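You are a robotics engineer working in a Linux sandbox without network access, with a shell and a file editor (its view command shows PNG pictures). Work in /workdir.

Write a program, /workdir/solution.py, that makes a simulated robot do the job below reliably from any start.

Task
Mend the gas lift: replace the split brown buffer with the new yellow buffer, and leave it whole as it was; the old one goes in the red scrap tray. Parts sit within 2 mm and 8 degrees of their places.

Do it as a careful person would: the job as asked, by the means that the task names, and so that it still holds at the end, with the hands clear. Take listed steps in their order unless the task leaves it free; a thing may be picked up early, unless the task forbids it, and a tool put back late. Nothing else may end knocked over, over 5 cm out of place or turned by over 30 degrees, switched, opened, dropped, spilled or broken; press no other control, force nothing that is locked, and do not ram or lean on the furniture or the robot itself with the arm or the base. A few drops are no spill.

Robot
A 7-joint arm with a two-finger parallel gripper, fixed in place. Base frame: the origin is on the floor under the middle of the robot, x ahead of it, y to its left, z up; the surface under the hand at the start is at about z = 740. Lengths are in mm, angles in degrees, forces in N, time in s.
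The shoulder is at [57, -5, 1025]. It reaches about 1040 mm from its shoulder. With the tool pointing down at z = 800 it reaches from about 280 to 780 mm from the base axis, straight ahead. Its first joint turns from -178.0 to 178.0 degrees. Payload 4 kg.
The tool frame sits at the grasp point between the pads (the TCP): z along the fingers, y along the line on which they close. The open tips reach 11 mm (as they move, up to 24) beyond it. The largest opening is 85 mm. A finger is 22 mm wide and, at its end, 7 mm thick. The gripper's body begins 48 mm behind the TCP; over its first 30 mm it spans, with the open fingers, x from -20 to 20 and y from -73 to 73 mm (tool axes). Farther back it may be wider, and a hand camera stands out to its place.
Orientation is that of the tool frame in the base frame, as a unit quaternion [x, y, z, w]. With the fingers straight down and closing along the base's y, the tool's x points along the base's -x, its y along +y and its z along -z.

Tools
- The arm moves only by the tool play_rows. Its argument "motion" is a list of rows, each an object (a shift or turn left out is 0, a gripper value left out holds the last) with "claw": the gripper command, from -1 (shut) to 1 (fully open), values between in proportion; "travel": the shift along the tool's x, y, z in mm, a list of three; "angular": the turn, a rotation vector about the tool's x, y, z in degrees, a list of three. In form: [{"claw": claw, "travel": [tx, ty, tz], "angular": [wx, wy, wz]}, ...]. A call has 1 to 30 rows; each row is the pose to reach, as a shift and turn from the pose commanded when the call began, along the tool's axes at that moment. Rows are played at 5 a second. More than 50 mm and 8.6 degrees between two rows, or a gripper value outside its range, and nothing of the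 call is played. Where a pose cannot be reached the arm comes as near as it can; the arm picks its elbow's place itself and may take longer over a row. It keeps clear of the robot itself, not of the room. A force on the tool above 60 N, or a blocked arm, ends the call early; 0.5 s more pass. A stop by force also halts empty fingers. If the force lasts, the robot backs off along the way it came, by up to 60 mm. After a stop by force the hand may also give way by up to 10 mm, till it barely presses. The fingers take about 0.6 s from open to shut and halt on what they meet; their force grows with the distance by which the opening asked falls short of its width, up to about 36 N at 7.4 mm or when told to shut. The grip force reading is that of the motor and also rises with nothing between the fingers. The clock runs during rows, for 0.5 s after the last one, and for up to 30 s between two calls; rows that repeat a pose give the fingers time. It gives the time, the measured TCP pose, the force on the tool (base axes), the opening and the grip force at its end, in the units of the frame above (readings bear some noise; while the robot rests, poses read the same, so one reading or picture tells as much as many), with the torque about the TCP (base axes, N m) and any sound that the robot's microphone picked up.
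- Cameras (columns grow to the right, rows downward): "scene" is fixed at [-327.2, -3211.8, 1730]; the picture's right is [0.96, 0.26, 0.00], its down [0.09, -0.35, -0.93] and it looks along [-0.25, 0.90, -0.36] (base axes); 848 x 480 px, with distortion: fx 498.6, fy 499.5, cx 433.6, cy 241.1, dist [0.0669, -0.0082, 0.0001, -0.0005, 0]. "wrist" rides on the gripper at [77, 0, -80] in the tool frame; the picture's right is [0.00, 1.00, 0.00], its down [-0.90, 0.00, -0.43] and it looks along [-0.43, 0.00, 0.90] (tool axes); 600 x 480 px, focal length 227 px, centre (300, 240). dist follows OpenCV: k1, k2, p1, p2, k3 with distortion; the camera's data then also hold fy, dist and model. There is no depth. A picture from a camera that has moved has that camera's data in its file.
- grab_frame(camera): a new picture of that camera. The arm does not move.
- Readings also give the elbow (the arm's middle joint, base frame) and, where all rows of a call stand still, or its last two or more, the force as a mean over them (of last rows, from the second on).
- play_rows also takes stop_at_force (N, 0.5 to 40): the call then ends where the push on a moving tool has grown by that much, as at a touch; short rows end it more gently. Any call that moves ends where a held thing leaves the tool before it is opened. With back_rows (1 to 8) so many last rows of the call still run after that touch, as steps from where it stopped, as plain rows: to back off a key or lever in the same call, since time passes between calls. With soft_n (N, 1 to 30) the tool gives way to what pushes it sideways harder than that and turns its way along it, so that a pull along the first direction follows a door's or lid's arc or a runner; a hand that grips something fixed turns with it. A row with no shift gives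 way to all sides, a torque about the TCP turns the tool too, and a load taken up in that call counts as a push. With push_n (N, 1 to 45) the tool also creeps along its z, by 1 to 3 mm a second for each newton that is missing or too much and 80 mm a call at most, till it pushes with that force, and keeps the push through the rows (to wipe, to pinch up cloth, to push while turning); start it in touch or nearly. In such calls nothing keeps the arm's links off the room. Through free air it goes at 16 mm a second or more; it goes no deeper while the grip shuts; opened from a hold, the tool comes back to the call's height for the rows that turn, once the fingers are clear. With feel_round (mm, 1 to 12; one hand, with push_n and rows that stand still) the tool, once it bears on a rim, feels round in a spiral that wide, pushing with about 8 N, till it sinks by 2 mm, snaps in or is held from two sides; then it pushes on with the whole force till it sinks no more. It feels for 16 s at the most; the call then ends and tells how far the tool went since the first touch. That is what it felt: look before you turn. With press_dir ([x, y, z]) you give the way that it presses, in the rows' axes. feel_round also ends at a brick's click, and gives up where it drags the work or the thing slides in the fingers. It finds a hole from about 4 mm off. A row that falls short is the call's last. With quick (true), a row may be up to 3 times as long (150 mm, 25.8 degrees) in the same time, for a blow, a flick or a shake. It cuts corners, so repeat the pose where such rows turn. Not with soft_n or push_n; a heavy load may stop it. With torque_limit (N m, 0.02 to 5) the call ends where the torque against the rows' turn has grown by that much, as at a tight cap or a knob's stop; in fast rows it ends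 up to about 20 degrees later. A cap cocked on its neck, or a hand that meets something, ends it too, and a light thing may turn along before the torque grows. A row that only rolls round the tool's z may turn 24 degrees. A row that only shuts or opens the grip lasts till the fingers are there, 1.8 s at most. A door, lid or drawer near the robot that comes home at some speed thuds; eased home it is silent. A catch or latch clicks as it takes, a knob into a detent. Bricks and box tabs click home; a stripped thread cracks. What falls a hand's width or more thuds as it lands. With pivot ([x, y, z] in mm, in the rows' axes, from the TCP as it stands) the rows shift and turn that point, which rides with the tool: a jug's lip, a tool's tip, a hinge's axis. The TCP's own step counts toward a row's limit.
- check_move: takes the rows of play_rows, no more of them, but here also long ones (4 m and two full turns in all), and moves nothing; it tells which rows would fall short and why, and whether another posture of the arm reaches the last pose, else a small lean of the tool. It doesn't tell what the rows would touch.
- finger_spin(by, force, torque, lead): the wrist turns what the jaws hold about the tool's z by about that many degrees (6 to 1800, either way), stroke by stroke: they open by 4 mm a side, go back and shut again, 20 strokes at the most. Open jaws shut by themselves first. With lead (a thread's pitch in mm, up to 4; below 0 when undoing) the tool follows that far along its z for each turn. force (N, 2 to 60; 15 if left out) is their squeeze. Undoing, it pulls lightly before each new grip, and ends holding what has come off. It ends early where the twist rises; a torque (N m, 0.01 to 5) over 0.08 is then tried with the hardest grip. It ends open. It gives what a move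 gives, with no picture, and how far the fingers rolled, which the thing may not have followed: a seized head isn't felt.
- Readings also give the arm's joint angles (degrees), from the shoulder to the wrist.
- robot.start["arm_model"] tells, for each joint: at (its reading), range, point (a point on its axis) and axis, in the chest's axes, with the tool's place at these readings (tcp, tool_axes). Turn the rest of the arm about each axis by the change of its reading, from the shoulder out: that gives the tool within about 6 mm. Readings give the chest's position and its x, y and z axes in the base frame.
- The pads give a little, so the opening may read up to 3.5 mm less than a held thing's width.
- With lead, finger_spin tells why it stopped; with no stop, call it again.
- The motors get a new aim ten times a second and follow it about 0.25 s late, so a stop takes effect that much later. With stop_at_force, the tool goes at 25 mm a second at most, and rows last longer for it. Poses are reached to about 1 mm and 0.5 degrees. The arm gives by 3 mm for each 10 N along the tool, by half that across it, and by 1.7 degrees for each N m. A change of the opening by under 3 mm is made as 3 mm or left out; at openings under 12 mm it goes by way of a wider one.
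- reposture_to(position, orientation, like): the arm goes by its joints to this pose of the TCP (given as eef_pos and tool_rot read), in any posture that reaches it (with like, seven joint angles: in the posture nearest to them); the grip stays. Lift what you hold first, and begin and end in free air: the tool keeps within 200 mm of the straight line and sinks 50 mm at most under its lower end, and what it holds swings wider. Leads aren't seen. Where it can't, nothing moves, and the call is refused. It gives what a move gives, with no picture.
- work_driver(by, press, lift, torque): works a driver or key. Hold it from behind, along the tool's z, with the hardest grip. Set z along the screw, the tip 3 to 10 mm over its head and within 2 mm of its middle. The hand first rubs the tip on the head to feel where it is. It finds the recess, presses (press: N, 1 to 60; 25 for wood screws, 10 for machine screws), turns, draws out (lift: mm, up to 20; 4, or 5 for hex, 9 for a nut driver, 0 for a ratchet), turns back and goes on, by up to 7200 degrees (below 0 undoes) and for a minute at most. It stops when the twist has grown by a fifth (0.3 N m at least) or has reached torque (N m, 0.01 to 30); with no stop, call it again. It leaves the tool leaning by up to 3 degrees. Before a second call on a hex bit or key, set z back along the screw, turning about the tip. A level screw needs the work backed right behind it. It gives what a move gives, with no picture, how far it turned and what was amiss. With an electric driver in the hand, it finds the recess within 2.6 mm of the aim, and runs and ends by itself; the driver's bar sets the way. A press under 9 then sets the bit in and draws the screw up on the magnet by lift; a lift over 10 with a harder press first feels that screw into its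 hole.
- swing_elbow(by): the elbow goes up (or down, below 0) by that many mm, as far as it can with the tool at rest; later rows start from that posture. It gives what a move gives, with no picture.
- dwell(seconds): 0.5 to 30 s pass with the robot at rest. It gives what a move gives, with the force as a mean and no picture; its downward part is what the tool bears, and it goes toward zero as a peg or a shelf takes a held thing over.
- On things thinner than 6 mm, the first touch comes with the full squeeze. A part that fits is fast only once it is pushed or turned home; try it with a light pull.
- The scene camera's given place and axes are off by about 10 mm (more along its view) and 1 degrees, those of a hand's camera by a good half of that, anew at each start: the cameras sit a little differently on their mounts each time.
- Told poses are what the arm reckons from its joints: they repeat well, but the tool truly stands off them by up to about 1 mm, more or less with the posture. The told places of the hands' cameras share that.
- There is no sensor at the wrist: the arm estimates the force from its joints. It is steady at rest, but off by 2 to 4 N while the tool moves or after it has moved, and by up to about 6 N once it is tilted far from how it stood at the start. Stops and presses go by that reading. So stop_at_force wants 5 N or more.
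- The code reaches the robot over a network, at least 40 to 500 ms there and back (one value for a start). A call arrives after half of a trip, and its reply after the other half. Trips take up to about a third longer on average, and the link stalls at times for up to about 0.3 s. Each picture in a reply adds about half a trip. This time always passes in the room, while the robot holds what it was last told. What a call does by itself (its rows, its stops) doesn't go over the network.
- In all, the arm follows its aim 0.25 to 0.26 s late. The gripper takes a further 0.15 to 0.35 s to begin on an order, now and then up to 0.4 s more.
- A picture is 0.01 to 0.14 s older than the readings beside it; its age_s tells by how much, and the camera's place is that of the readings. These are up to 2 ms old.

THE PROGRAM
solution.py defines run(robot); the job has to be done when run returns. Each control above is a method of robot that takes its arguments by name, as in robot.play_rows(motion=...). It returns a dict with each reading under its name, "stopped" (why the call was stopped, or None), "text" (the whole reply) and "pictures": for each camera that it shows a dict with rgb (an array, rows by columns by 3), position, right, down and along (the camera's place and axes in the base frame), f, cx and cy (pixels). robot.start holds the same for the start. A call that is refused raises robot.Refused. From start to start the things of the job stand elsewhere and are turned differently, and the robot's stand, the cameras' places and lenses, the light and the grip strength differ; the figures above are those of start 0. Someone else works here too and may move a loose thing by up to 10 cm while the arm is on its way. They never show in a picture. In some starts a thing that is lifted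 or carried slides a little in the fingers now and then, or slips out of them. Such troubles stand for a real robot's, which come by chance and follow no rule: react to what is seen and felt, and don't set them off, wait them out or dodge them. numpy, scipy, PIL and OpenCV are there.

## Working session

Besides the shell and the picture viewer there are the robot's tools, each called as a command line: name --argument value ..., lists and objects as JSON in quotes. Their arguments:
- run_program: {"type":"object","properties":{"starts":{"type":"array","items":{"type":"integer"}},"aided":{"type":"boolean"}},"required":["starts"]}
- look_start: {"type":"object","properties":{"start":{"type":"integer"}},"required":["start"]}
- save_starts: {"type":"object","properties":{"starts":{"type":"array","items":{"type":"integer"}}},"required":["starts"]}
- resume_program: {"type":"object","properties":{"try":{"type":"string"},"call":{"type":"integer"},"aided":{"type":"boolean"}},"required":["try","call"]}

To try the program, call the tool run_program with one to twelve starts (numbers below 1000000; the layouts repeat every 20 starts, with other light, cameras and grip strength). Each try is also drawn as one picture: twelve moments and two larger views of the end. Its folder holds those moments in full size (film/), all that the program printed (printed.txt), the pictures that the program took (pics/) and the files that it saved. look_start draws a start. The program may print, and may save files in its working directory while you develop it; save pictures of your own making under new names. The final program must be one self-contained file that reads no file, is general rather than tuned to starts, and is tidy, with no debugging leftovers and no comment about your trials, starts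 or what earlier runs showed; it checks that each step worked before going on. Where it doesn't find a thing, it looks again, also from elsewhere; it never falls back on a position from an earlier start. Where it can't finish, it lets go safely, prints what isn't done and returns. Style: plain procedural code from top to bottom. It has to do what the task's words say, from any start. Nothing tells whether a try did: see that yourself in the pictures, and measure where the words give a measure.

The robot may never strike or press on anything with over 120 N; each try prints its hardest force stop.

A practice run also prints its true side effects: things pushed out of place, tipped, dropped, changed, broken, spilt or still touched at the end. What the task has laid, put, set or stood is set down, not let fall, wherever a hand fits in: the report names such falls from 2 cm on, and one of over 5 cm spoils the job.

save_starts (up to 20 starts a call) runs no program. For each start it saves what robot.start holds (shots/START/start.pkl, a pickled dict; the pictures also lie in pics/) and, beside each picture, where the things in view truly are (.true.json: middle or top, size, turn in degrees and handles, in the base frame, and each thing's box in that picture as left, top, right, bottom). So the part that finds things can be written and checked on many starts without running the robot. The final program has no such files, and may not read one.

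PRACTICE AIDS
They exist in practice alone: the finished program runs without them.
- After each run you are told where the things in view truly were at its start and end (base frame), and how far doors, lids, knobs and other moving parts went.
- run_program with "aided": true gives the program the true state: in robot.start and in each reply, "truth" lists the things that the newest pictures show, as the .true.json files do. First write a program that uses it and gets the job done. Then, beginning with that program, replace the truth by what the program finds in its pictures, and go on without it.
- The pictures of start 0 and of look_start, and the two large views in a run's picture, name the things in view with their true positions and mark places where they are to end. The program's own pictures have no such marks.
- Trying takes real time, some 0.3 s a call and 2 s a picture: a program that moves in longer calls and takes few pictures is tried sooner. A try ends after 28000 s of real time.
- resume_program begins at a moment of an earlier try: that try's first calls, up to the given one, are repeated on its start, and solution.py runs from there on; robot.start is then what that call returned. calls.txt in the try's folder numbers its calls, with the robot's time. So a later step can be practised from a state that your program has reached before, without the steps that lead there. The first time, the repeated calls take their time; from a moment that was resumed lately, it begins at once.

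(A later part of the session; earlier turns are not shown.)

```bash
cd /workdir/runs; head -3 039_start107/calls.txt; wc -l 039_start107/calls.txt; sed -n 120,123p 039_start107/calls.txt
```

```text
1 12.2 s reposture_to
2 12.9 s play_rows
3 13.0 s grab_frame
237 039_start107/calls.txt
120 192.3 s play_rows
121 192.3 s grab_frame
122 192.5 s grab_frame
123 193.3 s play_rows
```

resume_program --try "039_start107" --call 121 --aided true

```text
start 107: the program ran to its end; ended at 360 s after 88 calls; force stops 0; side effects: none; picture: runs/040_start107/film.png
truly, at the start (base frame, mm): yellow buffer middle [405.0, 73.0, 751.0], turned -37.0 degrees; outer tube middle [556.0, 150.0, 852.0], turned -90.0 degrees; retaining cap middle [556.0, 150.0, 920.0], turned -90.0 degrees; scrap top [604.0, -99.0, 744.0], turned -160.0 degrees; red scrap tray middle [604.0, -99.0, 757.0], turned -160.0 degrees
truly, at the end (base frame, mm): yellow buffer middle [405.0, 73.0, 751.0], turned -37.0 degrees; outer tube middle [380.0, 380.0, 800.0], turned -90.0 degrees; retaining cap middle [380.0, 199.0, 747.0], turned -90.0 degrees; split brown buffer middle [604.0, -101.0, 755.0], turned -90.0 degrees; scrap top [604.0, -99.0, 744.0], turned -160.0 degrees; red scrap tray middle [604.0, -99.0, 757.0], turned -160.0 degrees; parking board middle [526.0, 370.0, 759.0], turned -90.0 degrees; leaflet middle [798.0, 403.0, 873.0], turned -76.0 degrees
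180 [(44, 840), (50, 840), (56, 817), (62, 'free')]
160 [(44, 840), (50, 840), (56, 840), (62, 'free')]
135 [(44, 'free')]
110 [(44, 876), (50, 861), (56, 828), (62, 827), (70, 'free')]
90 [(62, 878), (70, 833), (80, 'free')]
60 [(62, 'free')]
30 [(62, 'free')]
```

```bash
cd /workdir; ls; ls dev | head -80; wc -l dev/main.py; sed -n 1,330p dev/main.py
```

```text
dev
pics
runs
shots
solution.py
start0
a1.py
a2.py
a3.py
a4.py
anom.py
e1.py
e2.py
e3.py
e4.py
e5.py
e6.py
e7.py
ld.py
lib.py
main.py
main_v1.py
mk.py
mont.py
ov.py
rp.py
summ.py
t1.py
t10.py
t11.py
t12.py
t2.py
t3.py
t4.py
t5.py
t6.py
t7.py
t8.py
t9.py
tr.py
v.py
vis.py
wrap.py
x1.py
x2.py
x3.py
y1.py
y2.py
y3.py
y4.py
y5.py
y6.py
y7.py
1045 dev/main.py
"""Mends the gas lift: swaps the split brown buffer for the yellow one and puts the lift together again.

The cap, the outer tube and the bearing (washer, ball cage, washer) come off in turn, the buffers
are exchanged, and everything goes back in the reverse order. The bearing waits on the pegs of the
parking board, the cap and the tube on free table.

Things are found with the wrist camera, by fitting their outlines to the edges in a picture.
A pose is [x, y, z, rotation vector] of the middle of a thing's top, in the base frame (mm, degrees).
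"""
import cv2
import numpy as np
from scipy.ndimage import binary_opening, map_coordinates
from scipy.optimize import least_squares
from scipy.spatial.transform import Rotation

# Heights
TABLE = 740
BUFFER_SEAT, TUBE_SEAT, BEARING_SEAT, CAP_SEAT = TABLE + 110, TABLE + 52, TABLE + 160, TABLE + 173
PIN_TIP = TABLE + 184
BOARD_TOP, PEG_SEAT, PEG_TIP = TABLE + 14, TABLE + 26, TABLE + 38
TRAY_FLOOR = TABLE + 4
CRUISE = TABLE + 235    # the hand passes over the lift
HIGH = TABLE + 330      # the hand passes over everything on the table

# The arm and the hand
SHOULDER = np.array([60., 0, 1025])
REACH = 728             # from the shoulder to the wrist
WRIST = 309.5           # from the wrist to the TCP
TIPS = 24               # from the TCP to the fingertips
DOWN = np.diag([-1., 1, -1])
HOME_YAW = -90          # keeps the last joint in the middle of its range
HAND = np.array([[x, side * y, -back] for side in (-1, 1) for back, xs, ys in (
    (-TIPS, (-11, 0, 11), (20, 30)), (10, (-15, 0, 15), (25, 40, 55)), (48, (-20, 0, 20), (0, 25, 50, 73)),
    (60, (40, 60, 80, 100), (0, 22, 45)), (78, (-45, -30), (0, 25))) for x in xs for y in ys], float)

# Places to look from, and the table as a grid
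LOOKOUTS = [(560, -60), (560, 60), (560, 180), (540, 300)]
MORE_LOOKOUTS = [(420, 420), (420, 200), (420, -20), (420, -240), (620, -280), (700, -120), (700, 60)]
CELLS = np.array([[(x, y, TABLE) for y in range(-500, 700, 10)] for x in range(200, 1100, 10)], float)

# How the colour changes from outside to inside an outline; ANY takes every change
BLUE, YELLOW, WARM, BROWN, DARK = (-1, 0, 1), (.6, .4, -1), (1, -1, 0), (.1, -.5, -.6), (-.3, -.4, -.3)
ANY = None

PEGS = (0, 55, -55)     # along the board; from over the first two, the camera sees the board's end
BEARING = ('washer', 'cage', 'washer')
PILES = [BEARING[:1], BEARING[:2], BEARING, BEARING[1:2], BEARING[1:]]

# Boxes round the things that are no simple block: x, y and top from the thing's pose, width, length
BOXES = {
    'lift': [(0, 0, 10, 82, 92), (0, 0, 8, 26, 138), (0, 0, 45, 68, 72), (0, 0, 110, 30, 30), (0, 0, 184, 24, 24)],
    'board': [(0, 0, 0, 56, 170)] + [(0, y, 24, 24, 24) for y in PEGS],
    'tray': [(0, 0, -31, 100, 130), (-47, 0, 0, 6, 130), (47, 0, 0, 6, 130), (0, -62, 0, 100, 6), (0, 62, 0, 100, 6)],
}

state = {}


class Setback(Exception):
    """A step went wrong in a way that another attempt may put right."""


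class Unfinished(Exception):
    """The job cannot go on."""


# ---------------------------------------------------------------- shapes

def rings(diameter, *heights):
    angles = np.linspace(0, 2 * np.pi, 48, endpoint=False)
    return np.array([[diameter / 2 * np.cos(a), diameter / 2 * np.sin(a), z] for z in heights for a in angles])


def corners(length, width, *heights):
    return np.array([[x * length / 2, y * width / 2, z] for x in (-1, 1) for y in (-1, 1) for z in heights])


def is_yellow(red, blue, light):
    return (red > .12) & (blue < -.45)


def is_black(red, blue, light):
    return (light < .45) & (red < .3) & (abs(blue) < .22)


def pile_shape(discs):
    """Bearing discs lying on each other, from the bottom up."""
    height = sum(4 if disc == 'cage' else 2.5 for disc in discs)
    if discs[-1] == 'cage':
        outlines, colour = [(rings(23.1, -.3, -height), ANY), (rings(23.1, -.3, -3.2), YELLOW)], is_yellow
    else:
        outlines = [(rings(23.5, 0, -height), ANY)]
        colour = lambda red, blue, light: (abs(red - .1) < .06) & (abs(blue - .1) < .06) & (light > .45)
    return dict(outlines=outlines, colour=colour, size=(24, 24), height=height, grip=16 - height, seat=BEARING_SEAT)


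def loose_shape(disc):
    """A bearing disc that has fallen and lies flat, with its bore in view."""
    shape = pile_shape((disc,))
    return dict(shape, outlines=shape['outlines'] + [(rings(8.5, -.5), ANY)], grip=TIPS + 4)


def lying(points):
    """Turns rings round the z axis into rings round the axis of a tube that lies along y."""
    return points[:, [0, 2, 1]] - (0, 0, 24.5)


# colour: a test on the logs of red and blue over green and on the lightness, all relative to the table.
# grip: the TCP's height over the top when gripping.  seat: the height of the bottom when on the lift.
THINGS = {
    'cap': dict(outlines=[(rings(18.5, 0, -13.7), BLUE)],
                colour=lambda red, blue, light: (red < -.15) & (blue > .43),
                size=(19, 19), height=14, grip=12, seat=CAP_SEAT),
    'tube': dict(outlines=[(np.vstack([rings(42, 0), rings(49, -30, -100), rings(47, -120)]), DARK),
                           (rings(9, 0), DARK)],
                 colour=is_black, size=(49, 49), height=120, grip=-24, seat=TUBE_SEAT),
    'fallen tube': dict(outlines=[(lying(np.vstack([rings(43, -57, 57), rings(47, -35, 35)])), DARK)],
                        colour=is_black, size=(49, 120), height=49, grip=-12, seat=TUBE_SEAT),
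    'old buffer': dict(outlines=[(rings(23.2, -1, -21), BROWN), (rings(12.8, -1), DARK)],
                       colour=lambda red, blue, light: (abs(red - .45) < .15) & (blue > -.3) & (light < .62),
                       size=(24, 24), height=22, grip=7, seat=BUFFER_SEAT),
    'new buffer': dict(outlines=[(rings(23.4, -1, -21), YELLOW), (rings(12.8, -1), DARK)], colour=is_yellow,
                       size=(24, 24), height=22, grip=7, seat=BUFFER_SEAT),
    'board': dict(outlines=[(corners(56, 170, 0), WARM)],
                  colour=lambda red, blue, light: (abs(red - .32) < .14) & (abs(blue + .2) < .13) & (light > .35),
                  size=(56, 170), height=14),
    'tray': dict(outlines=[(np.vstack([corners(100, 130, 0), corners(92, 122, -35)]), WARM)],
                 colour=lambda red, blue, light: red > .6,
                 size=(100, 130), height=35),
    **{discs: pile_shape(discs) for discs in PILES},
    **{disc: loose_shape(disc) for disc in BEARING},
}


def called(name):
    return 'the ' + (' and '.join(name) if name in PILES else name)


def turn(rotation_vector):
    return Rotation.from_rotvec(rotation_vector, degrees=True).as_matrix()


def turn_between(axes, other):
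    return Rotation.from_matrix(axes.T @ other).as_rotvec(degrees=True)


def upright(xy, z, yaw=0):
    return np.array([xy[0], xy[1], z, 0, 0, yaw], float)


def posed(points, pose):
    return np.asarray(points, float) @ turn(pose[3:]).T + pose[:3]


def gap(a, b):
    """Level distance."""
    return np.linalg.norm(np.asarray(a)[..., :2] - np.asarray(b)[..., :2], axis=-1)


def covers(pose, size, xy, margin=0):
    local = (np.asarray(xy)[..., :2] - pose[:2]) @ turn(pose[3:])[:2, :2]
    return np.all(np.abs(local) <= np.array(size) / 2 + margin, axis=-1)


def grid(xs, ys, zs):
    return np.stack(np.meshgrid(xs, ys, zs, indexing='ij'), -1).reshape(-1, 3).astype(float)


# ---------------------------------------------------------------- pictures

def camera(view, mount=None):
    """The camera's place and axes, corrected for how it sits on its mount."""
    mount = state['mount'] if mount is None else mount
    return view['place'] + view['axes'] @ mount[:3], view['axes'] @ turn(mount[3:6])


def project(view, points, mount=None):
    place, axes = camera(view, mount)
    local = (points - place) @ axes
    return view['f'] * local[..., :2] / np.maximum(local[..., 2:], 1) + view['middle']


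def on_plane(view, pixels, z):
    place, axes = camera(view)
    rays = (pixels - view['middle']) / view['f'] @ axes[:, :2].T + axes[:, 2]
    return place + rays * (z - place[2]) / np.minimum(rays[..., 2:], -1e-3)


def in_picture(view, pixels):
    return np.all((pixels > 3) & (pixels < np.array(view['rgb'].shape[1::-1]) - 4), axis=-1)


def colours_at(view, pixels):
    where = [pixels[..., 1], pixels[..., 0]]
    return np.stack([map_coordinates(view['rgb'][..., k], where, order=1, mode='nearest') for k in range(3)], -1)


def tints(rgb):
    rgb = rgb + .03
    return np.log(rgb[..., 0] / rgb[..., 1]), np.log(rgb[..., 2] / rgb[..., 1]), rgb.mean(-1)


def look():
    """Takes a wrist picture, with colours relative to the table's."""
    picture = state['robot'].grab_frame(camera='wrist')['pictures']['wrist']
    rgb = picture['rgb'].astype(np.float32)
    if 'table colour' not in state:
        rows, columns = rgb.shape[:2]
        state['table colour'] = np.median(rgb[:rows // 2, columns // 4:-columns // 4], axis=(0, 1))
    axes = np.array([picture['right'], picture['down'], picture['along']], float).T
    view = dict(rgb=rgb / state['table colour'], f=picture['f'], middle=np.array([picture['cx'], picture['cy']]),
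                place=np.array(picture['position'], float), axes=Rotation.from_matrix(axes).as_matrix(),
                tcp=state['tcp'], tool=state['axes'])
    if 'tcp from camera' in state:
        state['tcp'] = view['tcp'] = view['place'] + view['axes'] @ state['tcp from camera']
        note_table(view)
    return view


def note_table(view):
    """Marks the cells where the picture shows bare table."""
    pixels = project(view, CELLS)
    red, blue, light = tints(colours_at(view, pixels))
    state['bare'] |= in_picture(view, pixels) & (abs(red + blue) < .09) & (abs(red - blue) < .09) & (light > .5)


def outline(view, points, pose):
    """Points along a convex shape's outline as the camera sees it, and their normals in the picture."""
    pixels = project(view, posed(points, pose))
    hull = cv2.convexHull(pixels.astype(np.float32), returnPoints=False).ravel()
    hull = np.append(hull, hull[0])
    sides = np.diff(pixels[hull], axis=0)
    lengths = np.linalg.norm(sides, axis=1) + 1e-9
    run = np.append(0, np.cumsum(lengths))
    along = (np.arange(90) + .5) / 90 * run[-1]
    side = np.searchsorted(run, along) - 1
    share = ((along - run[side]) / lengths[side])[:, None]
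    samples = points[hull[side]] * (1 - share) + points[hull[side + 1]] * share
    return samples, sides[side, ::-1] * [1, -1] / lengths[side, None]


def contrast(view, pixels, normals, change, light_axes):
    inner, outer = colours_at(view, pixels - normals), colours_at(view, pixels + normals)
    step = (inner - outer) / (np.mean(inner + outer, light_axes, keepdims=True) / 2 + .35)
    return np.linalg.norm(step, axis=-1) / 1.7 if change is ANY else step @ change


def edges_near(view, outlines, pose, reach):
    """For each outline point the best edge within reach pixels, and a weight for how clear it is."""
    offsets = np.arange(-reach, reach + .1, .25)
    columns = []
    for points, change in outlines:
        samples, normals = outline(view, points, pose)
        pixels = project(view, posed(samples, pose))
        strength = contrast(view, pixels[:, None] + offsets[:, None] * normals[:, None], normals[:, None],
                            change, (1, 2))
        peak = np.argmax(strength * np.exp(-(offsets / reach) ** 2 / 2), axis=1)
        best = strength[np.arange(len(peak)), peak]
        crest = (abs(offsets - offsets[peak, None]) <= 1.5) * np.maximum(strength - .7 * best[:, None], 1e-9)
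        edges = pixels + normals * (crest @ offsets / crest.sum(1))[:, None]
        weights = np.clip(best / .15, 0, 1) * (abs(offsets[peak]) < reach - .2) * in_picture(view, pixels)
        columns.append((samples, normals, edges, weights))
    return [np.concatenate(column) for column in zip(*columns)]


def misfit(view, seen, pose, mount=None):
    samples, normals, edges, _ = seen
    return np.sum((project(view, posed(samples, pose), mount) - edges) * normals, axis=1)


def best_shift(view, outlines, pose, shifts):
    """The pose, moved by that one of the shifts which lays the outlines on the most edges."""
    score = 0
    for points, change in outlines:
        samples, normals = outline(view, points, pose)
        pixels = project(view, posed(samples, pose) + shifts[:, None])
        score = score + np.tanh(contrast(view, pixels, normals, change, -1) / .2).mean(1)
    return pose + np.append(shifts[np.argmax(score)], [0, 0, 0])


def fit(view, outlines, guess, freedom, reaches=(2, 2)):
    """Refines a pose. freedom: how far each of its six values may be off. Also gives how well it matches.

    The match is the share of the outline that lies on edges, or less if these all run one way.
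    """
    pose, freedom = guess.copy(), np.array(freedom, float)
    free = freedom > 0
    for reach in reaches:
        seen = edges_near(view, outlines, pose, reach)

        def residuals(values):
            pose[free] = values
            return np.append(misfit(view, seen, pose) * seen[3], (values - guess[free]) / freedom[free] / 2)

        pose[free] = least_squares(residuals, pose[free], loss='cauchy', f_scale=reach / 5, max_nfev=15).x
    normals, matching = seen[1], seen[3] * (abs(misfit(view, seen, pose)) < .8)
    weakest = np.linalg.eigvalsh(normals.T * matching @ normals / len(normals))[0]
    return pose, min(matching.mean(), 8 * weakest)


def patches(view, name):
    """The pixels of each patch of a thing's colour."""
    mask = THINGS[name]['colour'](*tints(cv2.GaussianBlur(view['rgb'], (0, 0), .8)))
    if THINGS[name]['colour'] is is_black:      # so is the hand, which fills the lower rows
        mask[int(project(view, view['tcp'] + view['tool'] @ [11, 0, TIPS])[1]):] = False
    count, labels, stats, _ = cv2.connectedComponentsWithStats(binary_opening(mask).astype(np.uint8))
    return [np.argwhere(labels == k)[:, ::-1] for k in range(1, count) if stats[k, cv2.CC_STAT_AREA] >= 20]


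def freedom_of(name):
    width, length = THINGS[name]['size']
    return [5, 5, 5 * (name == 'fallen tube'), 0, 0, 4 * (length > width)]


def sightings(view, name, top):
    """Poses and match of all that looks like the thing, if its top is at this height."""
    thing, found = THINGS[name], []
    is_long = thing['size'][0] < thing['size'][1]
    for pixels in patches(view, name):
        points = on_plane(view, pixels, top - min(thing['height'] / 4, 20))[:, :2]
        middle, sides, angle = cv2.minAreaRect(points.astype(np.float32))
        if not .3 < sides[0] * sides[1] / np.prod(thing['size']) < 4:
            continue
        guess = upright(middle, top, is_long * ((angle + 90 * (sides[0] > sides[1]) + 90) % 180 - 90))
        span = np.linspace(-1, 1, 13) * min(thing['size'][0] / 3, 16)
        guess = best_shift(view, thing['outlines'], guess, grid(span, span, [0]))
        if is_long:     # a part of its length may be out of sight
            guess = fit(view, thing['outlines'], guess, [5, 5, 0, 0, 0, 5], (5,))[0]
            guess = best_shift(view, thing['outlines'], guess, grid([0], np.arange(-60, 61), [0]) @ turn(guess[3:]).T)
        found.append(fit(view, thing['outlines'], guess, freedom_of(name), (5, 3, 2)))
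```

```bash
cd /workdir; sed -n 330,700p dev/main.py
```

```text
        found.append(fit(view, thing['outlines'], guess, freedom_of(name), (5, 3, 2)))
    return found


def support(name, xy):
    """The height at which a thing stands if it is at this place."""
    if name not in ('board', 'tray'):
        if gap(xy, state['lift']) < 20:
            return THINGS[name]['seat']
        for base, height in (('board', BOARD_TOP), ('tray', TRAY_FLOOR)):
            if base in state['at'] and covers(state['at'][base], THINGS[base]['size'], xy):
                return height
    return TABLE


def seated_pose(name):
    return upright(state['lift'], THINGS[name]['seat'] + THINGS[name]['height'])


def on_lift(view, name):
    """Whether the picture shows the cap, the tube or a buffer seated on the lift."""
    thing, seated = THINGS[name], seated_pose(name)
    pose, match = fit(view, thing['outlines'][:1], seated, [1, 0, 3, 0, 0, 0], (3, 2))
    face = posed(rings(.72 * thing['size'][0], 0), pose)
    coloured = np.mean(thing['colour'](*tints(colours_at(view, project(view, face)))))
    return match > .3 and coloured > .3 and abs(pose[2] - seated[2]) < 3.5


def recognise(view, name):
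    """Looks for a loose thing in a picture and notes its pose. Tells whether it is there."""
    thing, last = THINGS[name], state['at'].get(name)
    if last is not None:
        pose, match = fit(view, thing['outlines'], last, freedom_of(name), (4, 2.5, 2))
        if match > (.33 if name in ('board', 'tray') else .7):      # the hand may hide half of a large thing
            state['at'][name] = pose
            return True
    found = [(match, pose) for base in (TABLE, BOARD_TOP)
             for pose, match in sightings(view, name, base + thing['height'])
             if match > (.66 if name in BEARING else .45) and abs(support(name, pose) - base) < 5]
    if found:
        state['at'][name] = max(found, key=lambda entry: entry[0])[1]
    return bool(found)


def pile_at(view, xy, seat, play, expected):
    """Which discs lie on the pin or a peg (with this much play round it), and their pose."""
    found = [(0, (), None)]
    span = np.linspace(-play, play, 7)
    for discs in PILES:
        outlines = THINGS[discs]['outlines']
        guess = best_shift(view, outlines, upright(xy, seat + THINGS[discs]['height']), grid(span, span, [0]))
        pose, match = fit(view, outlines, guess, [play, play, 0, 0, 0, 0])
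        brass = np.mean(tints(colours_at(view, project(view, posed(rings(21, 0)[:25], pose))))[1]) < -.28
        if match > .45 and brass == (discs[-1] == 'cage') and gap(pose, xy) < play + 1:
            found.append((match + .2 * (discs == expected), discs, pose))
    return max(found, key=lambda entry: entry[0])[1:]


def held_pose(view):
    """Where the held part is now. It is measured afresh if it has slid in the fingers."""
    outlines = THINGS[state['held']]['outlines']
    if state['held'] == ('washer',):
        bore = rings(8.5, 0)
        bore[:, 2] = 2 * bore[:, 1] / 8.5 - 1
        outlines = outlines + [(bore, ANY)]
    expected = np.append(state['tcp'] + state['axes'] @ state['grasp'], [0, 0, 0])
    pose, match = fit(view, outlines, expected, [1, 1, 0, 0, 0, 0], (3, 2))
    if match < .4 or abs(pose[1] - expected[1]) > .7:
        slides = grid([0], np.arange(-3, 4), np.arange(state['tcp'][2] - TIPS - expected[2], 30, .5))
        guess = best_shift(view, outlines, expected, slides)
        slid, slid_match = fit(view, outlines, guess, [1, 2, 8, 0, 0, 0], (3, 2, 2))
        pose = slid if slid_match > .45 else expected
    state['grasp'] = state['axes'].T @ (pose[:3] - state['tcp'])
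    return pose


# ---------------------------------------------------------------- motion

def attitude(position, yaw):
    """The tool's axes: pointing down, and leaning outward only as far as the reach demands."""
    axes = turn([0, 0, yaw]) @ DOWN @ state['tilt']
    hinge = np.array([position[1], -position[0], 0]) / np.hypot(position[0], position[1])
    leans = np.arange(45., -1, -1)
    stretch = np.linalg.norm(position - WRIST * turn(leans[:, None] * hinge) @ axes[:, 2] - SHOULDER, axis=1)
    return turn(np.interp(REACH, stretch, leans) * hinge) @ axes


def play(rows, axes, **options):
    """Plays rows that end with these tool axes, and checks that the held part is still there."""
    reply = state['robot'].play_rows(motion=rows, **options)
    state['tcp'], state['width'] = np.array(reply['eef_pos'], float), reply['gripper_width']
    measured = Rotation.from_quat(reply['tool_rot']).as_matrix()
    state['axes'] = axes if np.linalg.norm(turn_between(axes, measured)) < 1.5 else measured
    lost = 'left the tool' in (reply['stopped'] or '')
    if state['held'] and (lost or state['width'] < THINGS[state['held']]['size'][0] - 6):
        name, state['held'] = state['held'], None
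        state['at'][name] = upright(state['tcp'], TABLE + THINGS[name]['height'])
        raise Setback(f'{called(name)} slipped out of the fingers')
    if reply['stopped'] and not (options or lost):
        raise Unfinished(f"the arm was stopped: {reply['stopped']}")
    return reply


def move(xy=None, z=None, yaw=None, opening=None, pace=None, force=None):
    """Goes straight to a place: smoothly, or at pace mm a row. With force, tells whether a touch stopped it."""
    start = state['tcp']
    goal = np.append(start[:2] if xy is None else xy[:2], start[2] if z is None else z)
    start_yaw, yaw = state['yaw'], state['yaw'] if yaw is None else yaw
    residue = turn_between(attitude(start, start_yaw), state['axes'])

    def pose_at(share):
        position = start + share * (goal - start)
        return position, attitude(position, start_yaw + share * (yaw - start_yaw)) @ turn(residue * (1 - share))

    shares = np.linspace(0, 1, 25)
    path = [pose_at(share) for share in shares]
    effort = np.cumsum([0] + [max(np.linalg.norm(b[0] - a[0]) / (pace or 30),
                                  np.linalg.norm(turn_between(a[1], b[1])) / 4.5, 1e-6)
                              for a, b in zip(path, path[1:])])
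    steps = np.linspace(0, 1, int(effort[-1]) + 2)
    steps = steps if pace else (1 - np.cos(np.pi * steps)) / 2
    path = [pose_at(share) for share in np.interp(steps * effort[-1], effort, shares)]
    claw = {} if opening is None else {'claw': opening / 42.5 - 1}
    options = {'stop_at_force': force} if force else {}
    state['yaw'] = yaw
    for first in range(0, len(path) - 1, 24):
        (origin, axes), stretch = path[first], path[first + 1:first + 25]
        rows = [dict(travel=(axes.T @ (position - origin)).tolist(), angular=turn_between(axes, tool).tolist(), **claw)
                for position, tool in stretch]
        if play(rows, stretch[-1][1], **options)['stopped']:
            return True
    return False


def set_fingers(opening):
    play([{'claw': opening / 42.5 - 1}], state['axes'])


def hang():
    """How far the fingers or the held part reach below the TCP."""
    if not state['held']:
        return TIPS
    return max(TIPS, THINGS[state['held']]['height'] - (state['axes'] @ state['grasp'])[2])


def travel(xy, z=CRUISE, yaw=HOME_YAW, opening=None, pace=None):
    """Goes up, across and down."""
    if state['tcp'][2] < z - 3:
        move(z=z, pace=pace)
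    move(xy, max(z, state['tcp'][2]), yaw, opening, pace)
    if state['tcp'][2] > z + 3:
        move(z=z, pace=pace)


def carry(xy, yaw=HOME_YAW):
    """Takes the held part across, so high that it clears what stands near the way however far it slides."""
    way = np.linspace(state['tcp'][:2], xy[:2], 30)
    tall = [(state['lift'], PIN_TIP)] + [(pose, pose[2]) for pose in state['at'].values()]
    top = max([PEG_TIP] + [z for place, z in tall if gap(way, place).min() < 130])
    travel(xy, top + 8 + THINGS[state['held']]['height'] + TIPS, yaw, pace=16)


def room_round(points, boxes):
    """The level distance from each point to the nearest box that reaches up to it; below 0 inside."""
    local = (points[:, None, :2] - boxes[:, :2]) @ [1, 1j] * np.exp(-1j * np.radians(boxes[:, 3]))
    beyond = abs(np.stack([local.real, local.imag], -1)) - boxes[:, 4:] / 2
    distances = np.linalg.norm(np.maximum(beyond, 0), axis=-1) + np.minimum(beyond.max(-1), 0)
    return np.where(boxes[:, 2] > points[:, 2:] - 3, distances, np.inf).min(axis=1, initial=np.inf)


def obstacles(but=None):
    """Boxes [x, y, top, yaw, width, length]. What is neither bare table nor a known thing counts as tall."""
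    things = {'lift': upright(state['lift'], TABLE), **state['at']}
    boxes = {name: [[*posed(box[:3], pose), pose[5], *box[3:]]
                    for box in BOXES.get(name) or [(0, 0, 0, *THINGS[name]['size'])]]
             for name, pose in things.items()}
    far = room_round(CELLS.reshape(-1, 3), np.vstack(list(boxes.values()))) > 30
    unknown = binary_opening(~state['bare'] & far.reshape(state['bare'].shape))
    boxes['unknown'] = [[x, y, HIGH, 0, 10, 10] for x, y, _ in CELLS[unknown]]
    return np.array([box for name in boxes if name != but for box in boxes[name]])


def clear_yaw(tcp, but=None, yaws=None):
    """The yaw that keeps the hand and its camera clearest of everything when the TCP is here."""
    bearing = np.degrees(np.arctan2(tcp[1], tcp[0]))
    if yaws is None:
        leaning = attitude(tcp, HOME_YAW)[2, 2] > -np.cos(np.radians(8))
        yaws = [bearing - 180] if leaning else range(-400, 60, 5)
    boxes = obstacles(but)
    boxes = boxes[gap(boxes, tcp) < 200]

    def crowding(yaw):
        room = room_round(tcp + HAND @ attitude(tcp, yaw).T, boxes)
        bumps = sum(gap(tcp, place) < 20 and abs(yaw - bumped) < 30 for place, bumped in state['bumps'])
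        return np.sum(np.exp(-room / 6)) + 10 * bumps + abs(yaw - HOME_YAW) / 1000

    return min((yaw for yaw in yaws if -338 < yaw - bearing < -16), key=crowding)


def free_spot(near, slant):
    """Bare table within easy reach, near a place, with room for the hand, which may slant along y."""
    boxes = obstacles()
    hand = np.array([[0, y, abs(y) - 25] for y in (range(-210, 211, 30) if slant else [0])])
    spots = CELLS[::2, ::2].reshape(-1, 3)
    spots = spots[(spots[:, 0] >= 360 + 20 * slant) & (gap(spots, (0, 0)) > 380) & (gap(spots, (0, 0)) < 680)]
    room = np.array([room_round(spot + hand, boxes).min() for spot in spots])
    best = np.argmax(np.minimum(room, 110) - .03 * gap(spots, near))
    if room[best] < 55:
        raise Unfinished('there is no free place on the table')
    return spots[best]


# ---------------------------------------------------------------- finding, taking and placing

def search_for(name):
    """Looks for a thing from high up: at its last place, then from all lookouts."""
    last = state['at'].pop(name, None)
    for xy in ([] if last is None else [last[:2] - (0, 90), last[:2] - (0, 190)]) + LOOKOUTS + MORE_LOOKOUTS:
        travel(xy, HIGH)
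        view = look()
        if recognise(view, name):
            return
        if name == 'tube' and recognise(view, 'fallen tube'):
            return stand_tube_up()
    raise Unfinished(f'{called(name)} is nowhere to be seen')


def reach_down(xy, z, name):
    """Lowers the empty hand towards a thing. If it meets something, it comes another way round next time."""
    if move(xy, z, pace=5, force=10):
        state['bumps'].append((xy, state['yaw']))
        raise Setback(f'the hand met something beside {called(name)}')


def come_over(name, plan):
    """Brings the hand low over a loose thing, following it if it has been moved.

    plan(pose) gives the TCP's place for the job, the height to look from and the yaw.
    """
    if name not in state['at']:
        search_for(name)
    for _ in range(5):
        tcp, low, yaw = plan(state['at'][name])
        if state['held']:
            carry(tcp, yaw)
        else:
            travel(tcp, CRUISE, yaw)
        for z in (low, None):
            before, view = state['at'][name], look()
            if not recognise(view, name):
                search_for(name)
                break
            if gap(before, state['at'][name]) > 12:
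                break
            if z is None:
                return view
            if state['held']:
                move(plan(state['at'][name])[0], z)
            else:
                reach_down(plan(state['at'][name])[0], z, name)
    raise Unfinished(f'{called(name)} does not stay in sight')


def take(name, pose, offset=0):
    """Grips a part from just above it and notes how it sits in the fingers."""
    thing = THINGS[name]
    tcp = pose[:3] + (0, 0, thing['grip']) + offset
    reach_down(tcp, tcp[2], name)
    if name in BEARING:     # the fingertips ride over a loose disc unless they press on what it lies on
        move(z=tcp[2] - 16, pace=1, force=5)
        for opening in (opening_for(name), 0):
            play([{'claw': opening / 42.5 - 1}] * 6, state['axes'], push_n=12)
    else:
        set_fingers(0)
    if abs(state['width'] - thing['size'][0]) > 3.5:
        raise Setback(f'the fingers did not close on {called(name)}')
    state['at'].pop(name, None)
    state['held'], state['tilt'] = name, (turn([0, 0, state['yaw']]) @ DOWN).T @ state['axes']
    view = look()
    seen, match = fit(view, thing['outlines'], pose, [1, 1, 0, 0, 0, 0], (3, 2))
    state['grasp'] = state['axes'].T @ ((seen if match > .4 else pose)[:3] - state['tcp'])


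def opening_for(name):
    return THINGS[name]['size'][0] + (7 if name in BEARING else 18)


def look_at_lift(name):
    """A picture from over the lift, with the fingers ready for this part."""
    travel(state['lift'], opening=opening_for(name))
    move(state['lift'], CRUISE - 15)
    return look()


def is_seated(name):
    """Whether the cap, the tube or a buffer is on the lift. It looks if the part was last known near there."""
    return name in state['at'] and gap(state['at'][name], state['lift']) < 60 and on_lift(look_at_lift(name), name)


def fetch(name):
    """Grips a single part, wherever it is. Tells whether that is on the lift."""
    thing = THINGS[name]
    if is_seated(name):
        take(name, seated_pose(name))
        return True

    def plan(pose):
        tcp = pose[:3] + (0, 0, thing['grip'])
        return tcp, pose[2] + 45, clear_yaw(tcp, name)

    set_fingers(opening_for(name))
    come_over(name, plan)
    take(name, state['at'][name])
    return False


def release():
    name, state['held'] = state['held'], None
    set_fingers(opening_for(name))
    state['tilt'] = np.eye(3)


def set_down(floor):
    """Lowers the held part until it touches, and lets it go."""
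    name = state['held']
    if not move(z=floor + hang() + 12, pace=5, force=10):
        move(z=floor + hang() - 12, pace=2, force=6)
    state['at'][name] = upright(state['tcp'] + state['axes'] @ state['grasp'], floor + THINGS[name]['height'])
    release()


def park(near):
    """Stands the held part on free table."""
    name = state['held']
    carry(free_spot(near, slant=state['tilt'][2, 2] < .9))
    set_down(TABLE)
    move(z=state['at'][name][2] + 55)
    if not recognise(look(), name):
        raise Setback(f'{called(name)} does not stand where it was put')


def stand_tube_up():
    """Lays the fallen tube on free table with its open end towards +y, takes it aslant and tips it upright."""
    name = 'fallen tube'

    def plan(pose):
        tcp = pose[:3] + (0, 0, THINGS[name]['grip'])
        return tcp, pose[2] + 110, clear_yaw(tcp, name, pose[5] + np.arange(-450, 100, 180))

    come_over(name, plan)
    # Gripped off its middle, it shows one end to the camera: the closed one is black, the open one white.
    pose = state['at'][name]
    along = turn(pose[3:])[:, 1]
    side = np.sign(along @ state['axes'][:, 0])
    take(name, pose, 22 * side * along)
    view = look()
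    end = project(view, posed(lying(rings(38, 59 * side)), pose))
    closed = np.mean(is_black(*tints(colours_at(view, end)))) > .6
    carry(free_spot(pose, slant=True), HOME_YAW - 180 * closed)
    set_down(TABLE)

    come_over(name, lambda pose: (*plan(pose)[:2], HOME_YAW + pose[5]))
    pose = state['at'][name]
    offset = turn(pose[3:]) @ (0, -27, -5)
    state['tilt'] = turn([0, 45, 0])
    move(pose[:3] + offset, pose[2] + 45)
    take(name, pose, offset)
    move(z=TABLE + 115, pace=15)
    state['held'], state['tilt'] = 'tube', turn([0, -90, 0]) @ state['tilt']
    state['grasp'] += state['axes'].T @ turn(pose[3:]) @ (0, -58, -24.5)
    move()
```

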